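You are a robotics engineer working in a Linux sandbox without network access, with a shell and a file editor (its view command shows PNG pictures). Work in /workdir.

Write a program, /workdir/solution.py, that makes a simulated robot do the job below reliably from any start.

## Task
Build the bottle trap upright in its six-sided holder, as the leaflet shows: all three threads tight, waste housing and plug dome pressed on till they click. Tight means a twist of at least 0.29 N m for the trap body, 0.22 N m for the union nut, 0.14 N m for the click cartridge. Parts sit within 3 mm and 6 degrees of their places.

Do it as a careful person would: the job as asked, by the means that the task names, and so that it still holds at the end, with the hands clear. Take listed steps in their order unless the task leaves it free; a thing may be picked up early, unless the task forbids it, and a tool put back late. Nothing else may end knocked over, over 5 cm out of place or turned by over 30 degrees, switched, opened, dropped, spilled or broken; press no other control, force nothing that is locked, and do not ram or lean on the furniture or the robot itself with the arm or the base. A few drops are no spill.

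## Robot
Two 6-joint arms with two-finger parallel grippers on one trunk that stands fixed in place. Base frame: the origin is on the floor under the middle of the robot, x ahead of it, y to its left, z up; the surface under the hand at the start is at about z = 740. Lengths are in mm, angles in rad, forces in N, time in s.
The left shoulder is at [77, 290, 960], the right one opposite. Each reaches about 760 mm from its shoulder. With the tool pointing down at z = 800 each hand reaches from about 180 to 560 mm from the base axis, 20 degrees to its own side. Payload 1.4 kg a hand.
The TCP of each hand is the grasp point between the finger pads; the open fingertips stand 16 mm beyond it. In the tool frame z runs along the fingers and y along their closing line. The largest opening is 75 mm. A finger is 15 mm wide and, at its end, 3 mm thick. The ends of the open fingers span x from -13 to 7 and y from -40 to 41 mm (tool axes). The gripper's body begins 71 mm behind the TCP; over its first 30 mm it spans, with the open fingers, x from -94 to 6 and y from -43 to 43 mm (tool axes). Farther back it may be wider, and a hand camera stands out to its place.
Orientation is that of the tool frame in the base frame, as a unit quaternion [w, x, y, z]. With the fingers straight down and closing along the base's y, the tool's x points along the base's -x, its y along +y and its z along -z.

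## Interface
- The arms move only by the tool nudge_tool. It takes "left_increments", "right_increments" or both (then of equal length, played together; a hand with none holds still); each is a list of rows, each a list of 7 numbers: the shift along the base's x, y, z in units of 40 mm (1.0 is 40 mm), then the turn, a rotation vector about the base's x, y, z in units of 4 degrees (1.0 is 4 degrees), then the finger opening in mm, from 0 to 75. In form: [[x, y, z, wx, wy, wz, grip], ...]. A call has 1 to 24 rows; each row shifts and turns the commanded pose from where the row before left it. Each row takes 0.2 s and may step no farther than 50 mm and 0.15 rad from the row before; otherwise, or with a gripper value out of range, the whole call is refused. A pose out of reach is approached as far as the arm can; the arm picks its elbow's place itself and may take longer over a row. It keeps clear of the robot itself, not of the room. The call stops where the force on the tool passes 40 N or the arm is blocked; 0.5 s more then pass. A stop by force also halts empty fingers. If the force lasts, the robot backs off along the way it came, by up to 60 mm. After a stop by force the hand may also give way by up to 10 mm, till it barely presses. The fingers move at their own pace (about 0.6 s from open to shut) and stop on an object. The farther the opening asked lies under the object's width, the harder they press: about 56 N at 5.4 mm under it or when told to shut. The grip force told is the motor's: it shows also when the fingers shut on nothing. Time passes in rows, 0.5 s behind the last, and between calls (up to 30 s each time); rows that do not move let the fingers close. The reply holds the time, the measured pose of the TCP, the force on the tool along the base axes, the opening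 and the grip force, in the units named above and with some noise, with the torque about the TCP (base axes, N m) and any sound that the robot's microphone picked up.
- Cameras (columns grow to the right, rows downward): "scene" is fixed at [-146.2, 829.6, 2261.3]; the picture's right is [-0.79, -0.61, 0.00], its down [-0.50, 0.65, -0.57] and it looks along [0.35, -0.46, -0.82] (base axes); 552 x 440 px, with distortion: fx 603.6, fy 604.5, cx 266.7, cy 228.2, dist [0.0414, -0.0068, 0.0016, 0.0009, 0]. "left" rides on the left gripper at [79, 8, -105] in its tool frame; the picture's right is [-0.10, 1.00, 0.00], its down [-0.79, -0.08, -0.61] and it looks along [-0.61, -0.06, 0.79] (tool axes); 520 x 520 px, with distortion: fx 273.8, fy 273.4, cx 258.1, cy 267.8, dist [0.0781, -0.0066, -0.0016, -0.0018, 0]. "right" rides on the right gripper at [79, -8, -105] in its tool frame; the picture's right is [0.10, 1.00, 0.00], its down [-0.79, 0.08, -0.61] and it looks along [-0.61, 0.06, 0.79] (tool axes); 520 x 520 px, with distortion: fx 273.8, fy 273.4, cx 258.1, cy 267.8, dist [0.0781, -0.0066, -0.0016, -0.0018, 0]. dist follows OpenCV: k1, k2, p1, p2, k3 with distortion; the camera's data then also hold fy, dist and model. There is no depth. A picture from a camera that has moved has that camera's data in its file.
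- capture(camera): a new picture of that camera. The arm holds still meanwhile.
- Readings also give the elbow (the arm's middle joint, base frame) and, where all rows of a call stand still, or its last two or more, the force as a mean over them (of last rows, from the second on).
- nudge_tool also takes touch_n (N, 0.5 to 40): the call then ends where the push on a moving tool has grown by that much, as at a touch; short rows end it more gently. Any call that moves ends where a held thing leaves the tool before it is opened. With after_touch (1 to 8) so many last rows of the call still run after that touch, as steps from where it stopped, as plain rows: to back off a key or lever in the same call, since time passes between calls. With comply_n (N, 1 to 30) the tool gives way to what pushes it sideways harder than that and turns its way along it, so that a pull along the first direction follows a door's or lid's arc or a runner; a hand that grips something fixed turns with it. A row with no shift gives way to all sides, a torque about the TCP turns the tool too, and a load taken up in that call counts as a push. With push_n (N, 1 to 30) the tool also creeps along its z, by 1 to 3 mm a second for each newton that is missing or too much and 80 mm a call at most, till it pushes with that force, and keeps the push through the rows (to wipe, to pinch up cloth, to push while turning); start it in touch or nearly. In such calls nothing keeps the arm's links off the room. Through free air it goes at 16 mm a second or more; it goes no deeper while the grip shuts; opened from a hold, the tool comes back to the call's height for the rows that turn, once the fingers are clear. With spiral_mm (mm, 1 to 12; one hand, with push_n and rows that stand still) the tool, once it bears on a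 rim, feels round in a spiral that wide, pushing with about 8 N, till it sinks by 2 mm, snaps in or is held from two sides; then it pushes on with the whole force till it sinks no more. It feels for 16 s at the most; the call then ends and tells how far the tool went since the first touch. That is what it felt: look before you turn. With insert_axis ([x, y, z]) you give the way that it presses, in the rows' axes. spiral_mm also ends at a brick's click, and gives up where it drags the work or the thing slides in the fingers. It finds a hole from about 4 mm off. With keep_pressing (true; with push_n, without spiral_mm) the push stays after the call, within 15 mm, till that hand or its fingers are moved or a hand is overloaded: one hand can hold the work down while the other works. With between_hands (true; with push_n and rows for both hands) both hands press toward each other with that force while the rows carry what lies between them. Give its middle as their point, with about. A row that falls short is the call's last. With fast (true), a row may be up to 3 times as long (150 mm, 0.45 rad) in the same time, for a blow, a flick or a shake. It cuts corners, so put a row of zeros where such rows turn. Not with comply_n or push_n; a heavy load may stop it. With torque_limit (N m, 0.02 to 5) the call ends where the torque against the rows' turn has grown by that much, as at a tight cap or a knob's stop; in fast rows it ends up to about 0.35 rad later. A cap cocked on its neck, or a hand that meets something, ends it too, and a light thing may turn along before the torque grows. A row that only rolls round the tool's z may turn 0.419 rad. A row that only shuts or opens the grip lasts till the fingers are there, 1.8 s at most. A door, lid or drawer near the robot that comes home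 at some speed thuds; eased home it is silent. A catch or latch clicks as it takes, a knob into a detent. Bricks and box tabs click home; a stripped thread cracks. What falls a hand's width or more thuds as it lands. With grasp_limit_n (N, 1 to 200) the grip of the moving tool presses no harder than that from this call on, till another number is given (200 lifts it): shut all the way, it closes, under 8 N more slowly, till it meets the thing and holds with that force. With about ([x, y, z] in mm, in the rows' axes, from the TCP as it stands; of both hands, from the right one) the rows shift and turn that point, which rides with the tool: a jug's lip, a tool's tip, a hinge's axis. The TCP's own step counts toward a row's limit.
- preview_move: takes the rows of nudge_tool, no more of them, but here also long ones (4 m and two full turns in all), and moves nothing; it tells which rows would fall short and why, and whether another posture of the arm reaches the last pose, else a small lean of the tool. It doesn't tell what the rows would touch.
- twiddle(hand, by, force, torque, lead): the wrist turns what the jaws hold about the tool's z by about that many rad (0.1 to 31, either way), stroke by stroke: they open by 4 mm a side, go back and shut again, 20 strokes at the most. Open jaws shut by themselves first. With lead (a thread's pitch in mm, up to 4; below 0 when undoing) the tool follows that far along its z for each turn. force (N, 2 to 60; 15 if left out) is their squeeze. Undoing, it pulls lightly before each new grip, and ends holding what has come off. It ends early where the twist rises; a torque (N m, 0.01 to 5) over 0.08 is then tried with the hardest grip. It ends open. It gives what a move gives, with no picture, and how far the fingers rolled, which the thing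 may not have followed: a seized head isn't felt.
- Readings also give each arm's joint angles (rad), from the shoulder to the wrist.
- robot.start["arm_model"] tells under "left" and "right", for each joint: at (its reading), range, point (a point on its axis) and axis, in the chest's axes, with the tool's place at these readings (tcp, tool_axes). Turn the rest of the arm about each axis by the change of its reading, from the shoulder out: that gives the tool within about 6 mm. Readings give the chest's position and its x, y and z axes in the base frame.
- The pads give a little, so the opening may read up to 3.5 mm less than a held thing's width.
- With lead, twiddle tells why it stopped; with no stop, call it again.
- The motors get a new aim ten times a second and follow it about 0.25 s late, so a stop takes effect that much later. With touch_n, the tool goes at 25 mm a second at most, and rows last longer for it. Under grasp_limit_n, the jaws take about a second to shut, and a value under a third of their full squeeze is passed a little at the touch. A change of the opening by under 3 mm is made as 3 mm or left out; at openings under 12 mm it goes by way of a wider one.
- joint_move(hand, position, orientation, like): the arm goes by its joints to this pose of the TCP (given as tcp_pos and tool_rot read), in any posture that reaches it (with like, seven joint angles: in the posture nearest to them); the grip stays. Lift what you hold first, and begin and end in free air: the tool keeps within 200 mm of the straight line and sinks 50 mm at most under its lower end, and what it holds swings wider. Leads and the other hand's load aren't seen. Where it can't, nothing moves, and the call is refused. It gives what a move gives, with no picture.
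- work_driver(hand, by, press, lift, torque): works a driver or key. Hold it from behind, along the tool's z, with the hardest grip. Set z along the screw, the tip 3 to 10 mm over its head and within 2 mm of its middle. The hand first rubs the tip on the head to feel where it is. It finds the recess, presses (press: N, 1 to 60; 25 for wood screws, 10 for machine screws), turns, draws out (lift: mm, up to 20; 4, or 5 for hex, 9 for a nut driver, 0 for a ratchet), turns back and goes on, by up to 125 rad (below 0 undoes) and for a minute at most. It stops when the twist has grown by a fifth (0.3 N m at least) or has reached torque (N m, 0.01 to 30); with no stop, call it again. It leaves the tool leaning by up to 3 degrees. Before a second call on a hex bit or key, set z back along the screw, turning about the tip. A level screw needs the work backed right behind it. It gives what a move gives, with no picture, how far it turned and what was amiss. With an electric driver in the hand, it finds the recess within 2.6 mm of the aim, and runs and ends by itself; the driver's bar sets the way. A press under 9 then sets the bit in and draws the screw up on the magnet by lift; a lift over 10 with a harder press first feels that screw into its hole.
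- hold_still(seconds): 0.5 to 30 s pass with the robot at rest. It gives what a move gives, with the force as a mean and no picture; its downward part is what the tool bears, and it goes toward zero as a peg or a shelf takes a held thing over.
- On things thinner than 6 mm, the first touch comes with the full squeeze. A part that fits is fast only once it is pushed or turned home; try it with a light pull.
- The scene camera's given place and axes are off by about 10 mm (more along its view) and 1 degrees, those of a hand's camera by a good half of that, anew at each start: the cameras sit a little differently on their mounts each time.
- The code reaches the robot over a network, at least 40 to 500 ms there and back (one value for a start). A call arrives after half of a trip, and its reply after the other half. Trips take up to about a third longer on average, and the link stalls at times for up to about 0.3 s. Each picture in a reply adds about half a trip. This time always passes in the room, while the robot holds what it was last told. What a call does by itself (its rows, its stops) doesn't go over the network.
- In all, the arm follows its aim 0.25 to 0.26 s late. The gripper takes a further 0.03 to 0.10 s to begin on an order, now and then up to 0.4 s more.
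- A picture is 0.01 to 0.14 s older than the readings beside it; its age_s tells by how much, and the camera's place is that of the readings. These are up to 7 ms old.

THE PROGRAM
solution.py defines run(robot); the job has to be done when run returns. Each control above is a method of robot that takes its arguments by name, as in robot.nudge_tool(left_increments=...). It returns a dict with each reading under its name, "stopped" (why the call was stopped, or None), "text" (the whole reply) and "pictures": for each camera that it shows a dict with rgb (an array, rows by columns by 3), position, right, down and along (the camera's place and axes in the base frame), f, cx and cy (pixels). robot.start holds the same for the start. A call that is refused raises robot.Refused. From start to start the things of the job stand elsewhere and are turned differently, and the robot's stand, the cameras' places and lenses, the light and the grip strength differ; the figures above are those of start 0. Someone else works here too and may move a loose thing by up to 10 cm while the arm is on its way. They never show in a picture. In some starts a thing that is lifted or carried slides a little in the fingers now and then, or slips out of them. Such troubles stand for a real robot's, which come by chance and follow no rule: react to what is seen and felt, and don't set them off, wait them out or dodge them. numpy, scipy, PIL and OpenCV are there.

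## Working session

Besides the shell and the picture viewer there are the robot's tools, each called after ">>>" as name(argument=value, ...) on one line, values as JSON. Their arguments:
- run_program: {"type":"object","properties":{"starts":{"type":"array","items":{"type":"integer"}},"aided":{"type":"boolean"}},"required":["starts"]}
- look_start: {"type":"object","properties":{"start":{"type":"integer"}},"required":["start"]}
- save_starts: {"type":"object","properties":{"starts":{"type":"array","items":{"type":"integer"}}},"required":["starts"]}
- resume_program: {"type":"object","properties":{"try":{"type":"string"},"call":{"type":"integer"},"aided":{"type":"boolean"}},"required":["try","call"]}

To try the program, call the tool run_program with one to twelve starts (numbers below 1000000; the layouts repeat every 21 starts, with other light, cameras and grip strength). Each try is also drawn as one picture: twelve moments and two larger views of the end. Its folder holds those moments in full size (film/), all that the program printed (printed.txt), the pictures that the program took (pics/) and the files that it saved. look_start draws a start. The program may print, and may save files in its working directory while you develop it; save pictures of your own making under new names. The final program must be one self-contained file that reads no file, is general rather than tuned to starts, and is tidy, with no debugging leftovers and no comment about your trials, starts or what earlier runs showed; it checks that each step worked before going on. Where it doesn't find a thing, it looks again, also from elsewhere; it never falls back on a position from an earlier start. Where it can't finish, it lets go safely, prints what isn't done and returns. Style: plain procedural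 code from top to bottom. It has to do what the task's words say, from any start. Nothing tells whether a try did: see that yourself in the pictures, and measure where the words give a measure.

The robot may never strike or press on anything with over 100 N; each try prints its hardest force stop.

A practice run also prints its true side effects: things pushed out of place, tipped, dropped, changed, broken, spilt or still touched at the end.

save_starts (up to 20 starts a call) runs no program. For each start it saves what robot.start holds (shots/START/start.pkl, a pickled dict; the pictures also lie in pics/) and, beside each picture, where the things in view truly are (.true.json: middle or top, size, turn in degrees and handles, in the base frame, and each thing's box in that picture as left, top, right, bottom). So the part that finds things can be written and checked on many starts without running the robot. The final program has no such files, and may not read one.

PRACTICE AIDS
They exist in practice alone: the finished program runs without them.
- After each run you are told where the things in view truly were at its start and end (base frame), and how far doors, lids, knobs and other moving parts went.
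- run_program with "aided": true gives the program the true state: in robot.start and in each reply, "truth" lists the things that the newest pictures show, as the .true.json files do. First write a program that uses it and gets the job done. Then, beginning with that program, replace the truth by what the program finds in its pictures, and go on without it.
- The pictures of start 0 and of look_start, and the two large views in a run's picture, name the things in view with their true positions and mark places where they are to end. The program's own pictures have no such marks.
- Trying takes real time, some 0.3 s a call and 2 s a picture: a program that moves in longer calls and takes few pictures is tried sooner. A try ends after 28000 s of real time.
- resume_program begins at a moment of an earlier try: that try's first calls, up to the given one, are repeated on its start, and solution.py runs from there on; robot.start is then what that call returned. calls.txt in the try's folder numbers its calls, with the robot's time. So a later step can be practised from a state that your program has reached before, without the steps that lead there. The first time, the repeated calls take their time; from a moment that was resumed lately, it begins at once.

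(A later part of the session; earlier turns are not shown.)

```bash
cd /workdir/dev; wc -l src/*.py; cat build.sh
```

```text
   95 src/10_math.py
  116 src/20_arm.py
  195 src/30_move.py
  233 src/40_see.py
   49 src/45_shapes.py
   74 src/46_parts.py
  131 src/50_fixed.py
   55 src/55_world.py
  135 src/60_cal.py
   31 src/65_survey.py
  144 src/66_find.py
  167 src/70_grasp.py
  168 src/75_handle.py
   41 src/80_press.py
  112 src/85_screw.py
  280 src/90_steps.py
 2026 total
#!/bin/bash
cd /workdir/dev
python3 - "$@" <<'PY'
import glob,sys
core='\n\n\n'.join(open(f).read().strip('\n') for f in sorted(glob.glob('src/*.py')))+'\n'
open('core.py','w').write(core)
open('../solution.py','w').write(core+''.join('\n\n'+open(f).read() for f in sys.argv[1:]))
PY
python3 -c "import ast;ast.parse(open('/workdir/solution.py').read())"
```

```bash
cd /workdir/dev; cat src/00* src/10_math.py src/20_arm.py src/30_move.py 2>/dev/null
```

```text
"""Builds the bottle trap in its holder, step by step as the leaflet shows.

Lengths are in mm, angles in rad. A pose is a pair (place, rotation matrix) in the base frame.
"""
from types import SimpleNamespace

import cv2
import numpy as np
from scipy.spatial.distance import cdist
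from scipy.spatial.transform import Rotation

TABLE = 740.0
SIDE = {"left": 1.0, "right": -1.0}
OTHER = {"left": "right", "right": "left"}
UP = np.array([0.0, 0.0, 1.0])
DOWN = np.diag([-1.0, 1.0, -1.0])
DEG = np.pi / 180

S = SimpleNamespace()  # what the program knows about the robot and the table


class Trouble(Exception):
    """A step did not work out."""


class Slipped(Trouble):
    """A part has left the fingers."""


# ---------------------------------------------------------------- geometry

def rx(a):
    c, s = np.cos(a), np.sin(a)
    return np.array([[1, 0, 0], [0, c, -s], [0, s, c]])


def ry(a):
    c, s = np.cos(a), np.sin(a)
    return np.array([[c, 0, s], [0, 1, 0], [-s, 0, c]])


def rz(a):
    c, s = np.cos(a), np.sin(a)
    return np.array([[c, -s, 0], [s, c, 0], [0, 0, 1]])


def turn(vector):
    return cv2.Rodrigues(np.asarray(vector, float))[0]


def turn_vector(R):
    return Rotation.from_matrix(R).as_rotvec()


def norm(v):
    return np.linalg.norm(v, axis=-1)


def unit(v):
    return v / np.maximum(norm(v), 1e-9)[..., None]


def wrap(a, period=2 * np.pi):
    return (a + period / 2) % period - period / 2


def bearing(v):
    return np.arctan2(v[1], v[0])


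def level(a):
    return np.array([np.cos(a), np.sin(a), 0.0])


def swing(a, b):
    """The shortest turn that takes direction a to direction b."""
    axis = np.cross(a, b)
    return turn(unit(axis) * np.arctan2(norm(axis), a @ b))


def compose(a, b):
    return a[0] + a[1] @ b[0], a[1] @ b[1]


def invert(a):
    return -a[1].T @ a[0], a[1].T


def place(pose, points):
    return np.asarray(points, float) @ pose[1].T + pose[0]


def tool(heading, tilt):
    """Fingers closing level, leaning from straight down toward the heading."""
    return rz(heading) @ ry(-tilt) @ DOWN
# ---------------------------------------------------------------- the arms

JOINT_LOW = np.array([-2.58, -1.53, 0.36, -1.535, 0.035, -2.059])
JOINT_HIGH = np.array([2.58, 2.05, 3.05, 1.535, 3.106, 2.059])
BENT_ELBOW = 0.75  # with a straighter elbow the readings can't be trusted
UPPER_ARM, FOREARM, FOREARM_BEND = 264.0, 252.24, 0.2402
WRIST_TO_TCP = np.array([44.0, 0.0, 166.3])
# An arm's errors: joint offsets, give under weight, play of the wrist joints, the camera's mount, the arm's foot.
OFFSETS, GIVE, PLAY, MOUNT, FOOT = slice(0, 6), slice(6, 11), slice(11, 14), slice(14, 20), slice(20, 25)
ERROR_USUAL = np.r_[[0] * 6, 0.04, 0.05, 0.3, 0.5, 0.27, 0.1, 0.1, 0.25, [0] * 11] * DEG
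ERROR_SPREAD = np.r_[np.array([0.6, 0.6, 0.6, 3, 3, 3, 0.06, 0.1, 0.25, 0.5, 0.3, 0.07, 0.07, 0.15]) * DEG,
                     5.5, 3.5, 5.5, [0.35 * DEG] * 3, 20, 10, 10, 0.3 * DEG, 0.3 * DEG]


def shoulder(hand):
    return np.array([60.0, 300.0 * SIDE[hand], 960.0])


def links(hand, q):
    """The places of shoulder, elbow, forearm's end and wrist, and the tool's pose."""
    s = SIDE[hand]
    column = rz(-s * q[0])
    upper = column @ ry(q[1])
    fore = upper @ ry(q[2] - np.pi / 2)
    wrist = fore @ ry(q[3] - np.pi / 2)
    R = wrist @ rx(s * (q[4] - np.pi / 2)) @ rz(s * q[5]) @ DOWN
    steps = [shoulder(hand) + 20 * column[:, 0], UPPER_ARM * upper[:, 2], fore @ [245, 0, 60], -74 * wrist[:, 2]]
    points = np.cumsum(steps, 0)
    return points, (points[3] + R @ WRIST_TO_TCP, R)


def forward(hand, q):
    return links(hand, q)[1]


def inverse(hand, pose, loose=False):
    """The joint angles for a tool pose; None beyond the arm's length, unless loose."""
    s = SIDE[hand]
    wrist = pose[0] - pose[1] @ WRIST_TO_TCP - shoulder(hand)
    column = bearing(wrist)
    M = rz(-column) @ pose[1] @ DOWN
    pitch = np.arctan2(M[0, 2], M[2, 2])
    x = np.hypot(wrist[0], wrist[1]) - 20 + 74 * np.sin(pitch)
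    z = wrist[2] + 74 * np.cos(pitch)
    c = (x * x + z * z - UPPER_ARM ** 2 - FOREARM ** 2) / (2 * UPPER_ARM * FOREARM)
    if abs(c) > 1 and not loose:
        return None
    bend = np.arccos(np.clip(c, -1, 1))
    q1 = np.arctan2(x, z) - np.arctan2(FOREARM * np.sin(bend), UPPER_ARM + FOREARM * np.cos(bend))
    q2 = bend + FOREARM_BEND
    return np.array([-s * column, q1, q2, pitch - q1 - q2 + np.pi,
                     np.pi / 2 - s * np.arcsin(np.clip(M[1, 2], -1, 1)), s * np.arctan2(M[1, 0], M[1, 1])])


def weight_torques(hand, q):
    """Roughly what the arm's own weight puts on its joints, in N m."""
    s = SIDE[hand]
    points, pose = links(hand, q)
    across = rz(-s * q[0])[:, 1]
    masses = [(1.47, (points[0] + points[1]) / 2), (0.98, (points[1] + points[2]) / 2),
              (0.47, (points[2] + points[3]) / 2), (0.40, points[3]), (0.75, place(pose, [-36, 0, -100]))]
    axes = [across, across, across, s * unit(np.cross(across, -pose[1][:, 2])), -s * pose[1][:, 2]]
    pivots = [points[0], points[1], points[2], points[3], points[3]]
    torques = [0.0]
    for k, (axis, pivot) in enumerate(zip(axes, pivots)):
        lever = sum(m * (at - pivot) for m, at in masses[k:])
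        torques.append(0.00981 * (lever[0] * axis[1] - lever[1] * axis[0]))
    return np.array(torques)


def joint_errors(torques, errors):
    play = np.r_[0, 0, 0, errors[PLAY]] * np.tanh(torques / 0.05)
    return errors[OFFSETS] + np.r_[0, errors[GIVE]] * torques + play


def foot_error(hand, errors):
    R = turn([*errors[FOOT][3:], 0])
    return errors[FOOT][:3] + shoulder(hand) - R @ shoulder(hand), R


def real_pose(hand, q, errors, torques=None):
    """Where the tool really is when the motors read these angles."""
    torques = weight_torques(hand, q) if torques is None else torques
    return compose(foot_error(hand, errors), forward(hand, q + joint_errors(torques, errors)))


def true_pose(hand, read):
    return real_pose(hand, inverse(hand, read, loose=True), S.errors[hand])


def motor_joints(hand, pose):
    """The motor angles that really put the tool at this pose."""
    errors = S.errors[hand]
    real = inverse(hand, compose(invert(foot_error(hand, errors)), pose), loose=True)
    q = real - errors[OFFSETS]
    for _ in range(2):
        q = real - joint_errors(weight_torques(hand, q), errors)
    return q


def slack(hand, pose, elbow=BENT_ELBOW):
    """How far the nearest joint is from its limit at this pose; negative out of reach."""
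    real = inverse(hand, pose)
    q = None if real is None else inverse(hand, (pose[0] - S.errors[hand][FOOT][:3], pose[1]))
    if q is None:
        return -1.0
    q = q - S.errors[hand][OFFSETS]
    return min((q - JOINT_LOW).min(), (JOINT_HIGH - q).min(), real[2] - elbow)


def mount(hand, errors=None):
    """The hand camera's pose in the tool frame, as built or with an arm's errors."""
    s = SIDE[hand]
    at = np.array([79.2, 7.75 * s, -104.8])
    R = turn([-0.4966, -0.5473, 1.6019] if s > 0 else [-0.5334, -0.4838, 1.4153])
    return (at, R) if errors is None else (at + errors[MOUNT][:3], turn(errors[MOUNT][3:]) @ R)
# ---------------------------------------------------------------- keeping clear of things

# Balls (x, y, z, radius) that cover a shut finger and the rest of the hand, in the tool frame.
FINGER_BALLS = np.array([[4.5, 1.5, 13.5, 2], [-3, 1.5, 13.5, 2], [4, 2.3, 6, 2.6], [-10, 2, 6, 2.4], [4, 2.8, -3, 3], [-18, 2.8, -3, 3],
                         [3, 4, -12, 4], [-11, 4, -12, 4], [-25, 4, -12, 4], [1, 7, -26, 7], [-17, 7, -26, 7], [-36, 7, -26, 7],
                         [-2, 11, -42, 10], [-26, 11, -42, 10], [-46, 10, -30, 10], [-60, 13, -40, 15],
                         [-5, 13, -60, 13], [-36, 13, -60, 13], [-62, 13, -60, 13], [-82, 13, -66, 16]])
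HAND_BALLS = np.array([[x, y, -82, 16] for x in (-9, -44, -80) for y in (-30, 0, 30)]
                      + [[-44, 0, -115, 36], [-44, 0, -160, 38], [-44, 0, -200, 40], [-90, 0, -190, 38]]
                      + [[10, 0, -122, 10], [35, 0, -120, 10], [60, 0, -117, 10]])


def hand_balls(hand, gap):
    cameras = [[*(lens - 12 * axes[:, 2]), 15] for lens, axes in (mount(hand), mount(hand, S.errors[hand]))]
    return np.vstack([(FINGER_BALLS + [0, gap / 2, 0, 0]) * [1, side, 1, 1] for side in (1, -1)] + [HAND_BALLS, cameras])


def arm_balls(hand, pose, balls):
    """Balls that ride with the tool, put into the base frame, and those of the forearm."""
    joints = links(hand, inverse(hand, pose, loose=True))[0]
    forearm = np.c_[np.linspace(joints[1], joints[2], 5), [40] * 5]
    return np.vstack([np.c_[place(pose, balls[:, :3]), balls[:, 3]], forearm])


def surroundings(blocks, table=True):
    """A function that tells how near some balls come to the table or to blocks (pose, half size, rounded or not)."""
    middles, axes = np.array([b[0][0] for b in blocks], float), np.array([b[0][1] for b in blocks])
    halves, rounded = np.array([b[1] for b in blocks], float), np.array([b[2] for b in blocks])

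    def nearest(balls):
        out = np.abs((balls[:, :3] - middles[:, None]) @ axes)
        out[rounded, :, 0], out[rounded, :, 1] = norm(out[rounded, :, :2]), 0
        out -= halves[:, None]
        distance = (norm(np.maximum(out, 0)) + np.minimum(out.max(-1), 0)).min(0)
        return ((np.minimum(distance, balls[:, 2] - TABLE) if table else distance) - balls[:, 3]).min()
    return nearest


def apart(balls, others):
    return (cdist(balls[:, :3], others[:, :3]) - others[:, 3] - balls[:, 3:]).min()


def room_for(hand):
    """A function that tells how near the arm, with what it holds, comes to anything at a pose of its tool."""
    other = OTHER[hand]
    its_balls = arm_balls(other, aim(other), hand_balls(other, S.grip[other]))
    own = hand_balls(hand, S.gap[hand])
    if hand in S.hold:
        own = np.vstack([own, part_balls(S.hold[hand].name, S.hold[hand].pose)])
    nearest = surroundings(obstacles())

    def room(pose):
        balls = arm_balls(hand, pose, own)
        return min(nearest(balls), apart(balls, its_balls) - 15)
    return room


# ---------------------------------------------------------------- moving

def read_pose(reply, hand):
    w, x, y, z = reply[hand + "_tool_rot"]
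    return np.array(reply[hand + "_tcp_pos"], float), Rotation.from_quat([x, y, z, w]).as_matrix()


def note(reply):
    S.reply = reply
    for hand in SIDE:
        S.read[hand] = read_pose(reply, hand)
        S.gap[hand] = reply[hand + "_finger_gap"]
    return reply


def here(hand):
    return true_pose(hand, S.read[hand])


def aim(hand):
    return true_pose(hand, S.command[hand])


def send(hand, path, **options):
    """Plays a path of motor poses with the grip that is set; gives the last reply."""
    for first in range(0, len(path), 24):
        rows = []
        for pose in path[first:first + 24]:
            before = S.command[hand]
            rows.append([*((pose[0] - before[0]) / 40), *(turn_vector(pose[1] @ before[1].T) / (4 * DEG)), S.grip[hand]])
            S.command[hand] = pose
        reply = note(S.robot.nudge_tool(**{hand + "_increments": np.array(rows).tolist()}, **options))
        ended = reply["stopped"] or "out of reach" in reply["text"]
        if ended:
            S.command[hand] = S.read[hand]
        if hand in S.hold and S.gap[hand] < 0.3 * S.hold[hand].width:
            raise Slipped(f"the {S.hold[hand].name} slipped out of the fingers")
        if "other arm" in reply["text"] and S.watcher == OTHER[hand]:
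            park(S.watcher, False)
            return send(hand, line_steps(S.command[hand], path[-1], 5), **options)
        if ended:
            break
    return reply


def joint_steps(hand, start, goal, step=35.0):
    """Motor angles along the way from one posture to another, a row apart."""
    probe = [forward(hand, start + (goal - start) * u) for u in np.linspace(0, 1, 7)]
    length = 6 * max(max(norm(b[0] - a[0]) / step, norm(turn_vector(b[1] @ a[1].T)) / 0.125)
                     for a, b in zip(probe, probe[1:]))
    return np.linspace(start, goal, int(length) + 2)[1:]


def line_steps(start, goal, step):
    """Poses along the straight way from one pose to another."""
    shift, turning = goal[0] - start[0], turn_vector(goal[1] @ start[1].T)
    rows = int(max(norm(shift) / step, norm(turning) / 0.1)) + 1
    return [(start[0] + shift * k / rows, turn(turning * k / rows) @ start[1]) for k in range(1, rows + 1)]


def follow(hand, poses, **options):
    return send(hand, [forward(hand, motor_joints(hand, pose)) for pose in poses], **options)


def go_straight(hand, pose, step=15.0, **options):
    return follow(hand, line_steps(aim(hand), pose, step), **options)


def shift_by(hand, shift, step=15.0, **options):
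    at, R = aim(hand)
    return go_straight(hand, (at + shift, R), step, **options)


def set_grip(hand, opening, **options):
    S.grip[hand] = float(np.clip(opening, 0, 75))
    return send(hand, [S.command[hand]], **options)


def find_way(hand, start, goal):
    """Postures that lead from one to another clear of everything, or None."""
    room_at = room_for(hand)

    def room(q):
        return room_at(real_pose(hand, q, S.errors[hand]))

    def free(a, b):
        return all(room(q) + 2 > min(25, *(there + 0.3 * norm(forward(hand, q)[0] - at) for there, at in ends))
                   for q in joint_steps(hand, a, b, 20))

    ends = [(room(q), forward(hand, q)[0]) for q in (start, goal)]
    if ends[1][0] < 0:
        return None
    if free(start, goal):
        return [goal]
    random = np.random.default_rng(0)
    for spread in (0.25, 0.5, 0.8):
        stops = [np.clip(start + u * (goal - start) + spread * (random.normal(size=6) * 0.6 + [0, -0.8, 0, 0, 0, 0]),
                         JOINT_LOW + 0.1, JOINT_HIGH - 0.1) for u in np.linspace(0, 1, 30)]
        stops = sorted((q for q in stops if room(q) > 30), key=lambda q: norm(q - start) + norm(q - goal))
        first, last = [], []
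        for stop in stops:
            first += [stop] * free(start, stop)
            last += [stop] * free(stop, goal)
            if first and last and first[-1] is last[-1]:
                return [stop, goal]
        for a, b in sorted(((a, b) for a in first for b in last), key=lambda ab: norm(ab[0] - ab[1]))[:12]:
            if free(a, b):
                return [a, b, goal]
    return None


def travel(hand, pose, make_room=True):
    """Takes the hand to a pose by a way that is clear; the other hand makes room if it has to."""
    q = inverse(hand, S.command[hand], loose=True)
    way = find_way(hand, q, motor_joints(hand, pose))
    if way is None and make_room:
        park(OTHER[hand], False)
        way = find_way(hand, q, motor_joints(hand, pose))
    if way is None:
        raise Trouble(f"no clear way for the {hand} hand")
    path = []
    for stop in way:
        path += [forward(hand, step) for step in joint_steps(hand, q, stop)]
        q = stop
    if send(hand, path)["stopped"] or norm(here(hand)[0] - pose[0]) > 30:
        S.command[hand] = S.read[hand]
        raise Trouble(f"the {hand} hand was stopped on its way")
    if norm(here(hand)[0] - pose[0]) > 4.5:
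        S.command[hand] = S.read[hand]
        go_straight(hand, pose)


def park(hand, make_room=True):
    pose = np.array([215, 470 * SIDE[hand], 1010.0]), tool(0.8 * SIDE[hand], 0.3)
    if S.watcher == hand:
        S.watcher = None
    if norm(aim(hand)[0] - pose[0]) > 25:
        travel(hand, pose, make_room)
```

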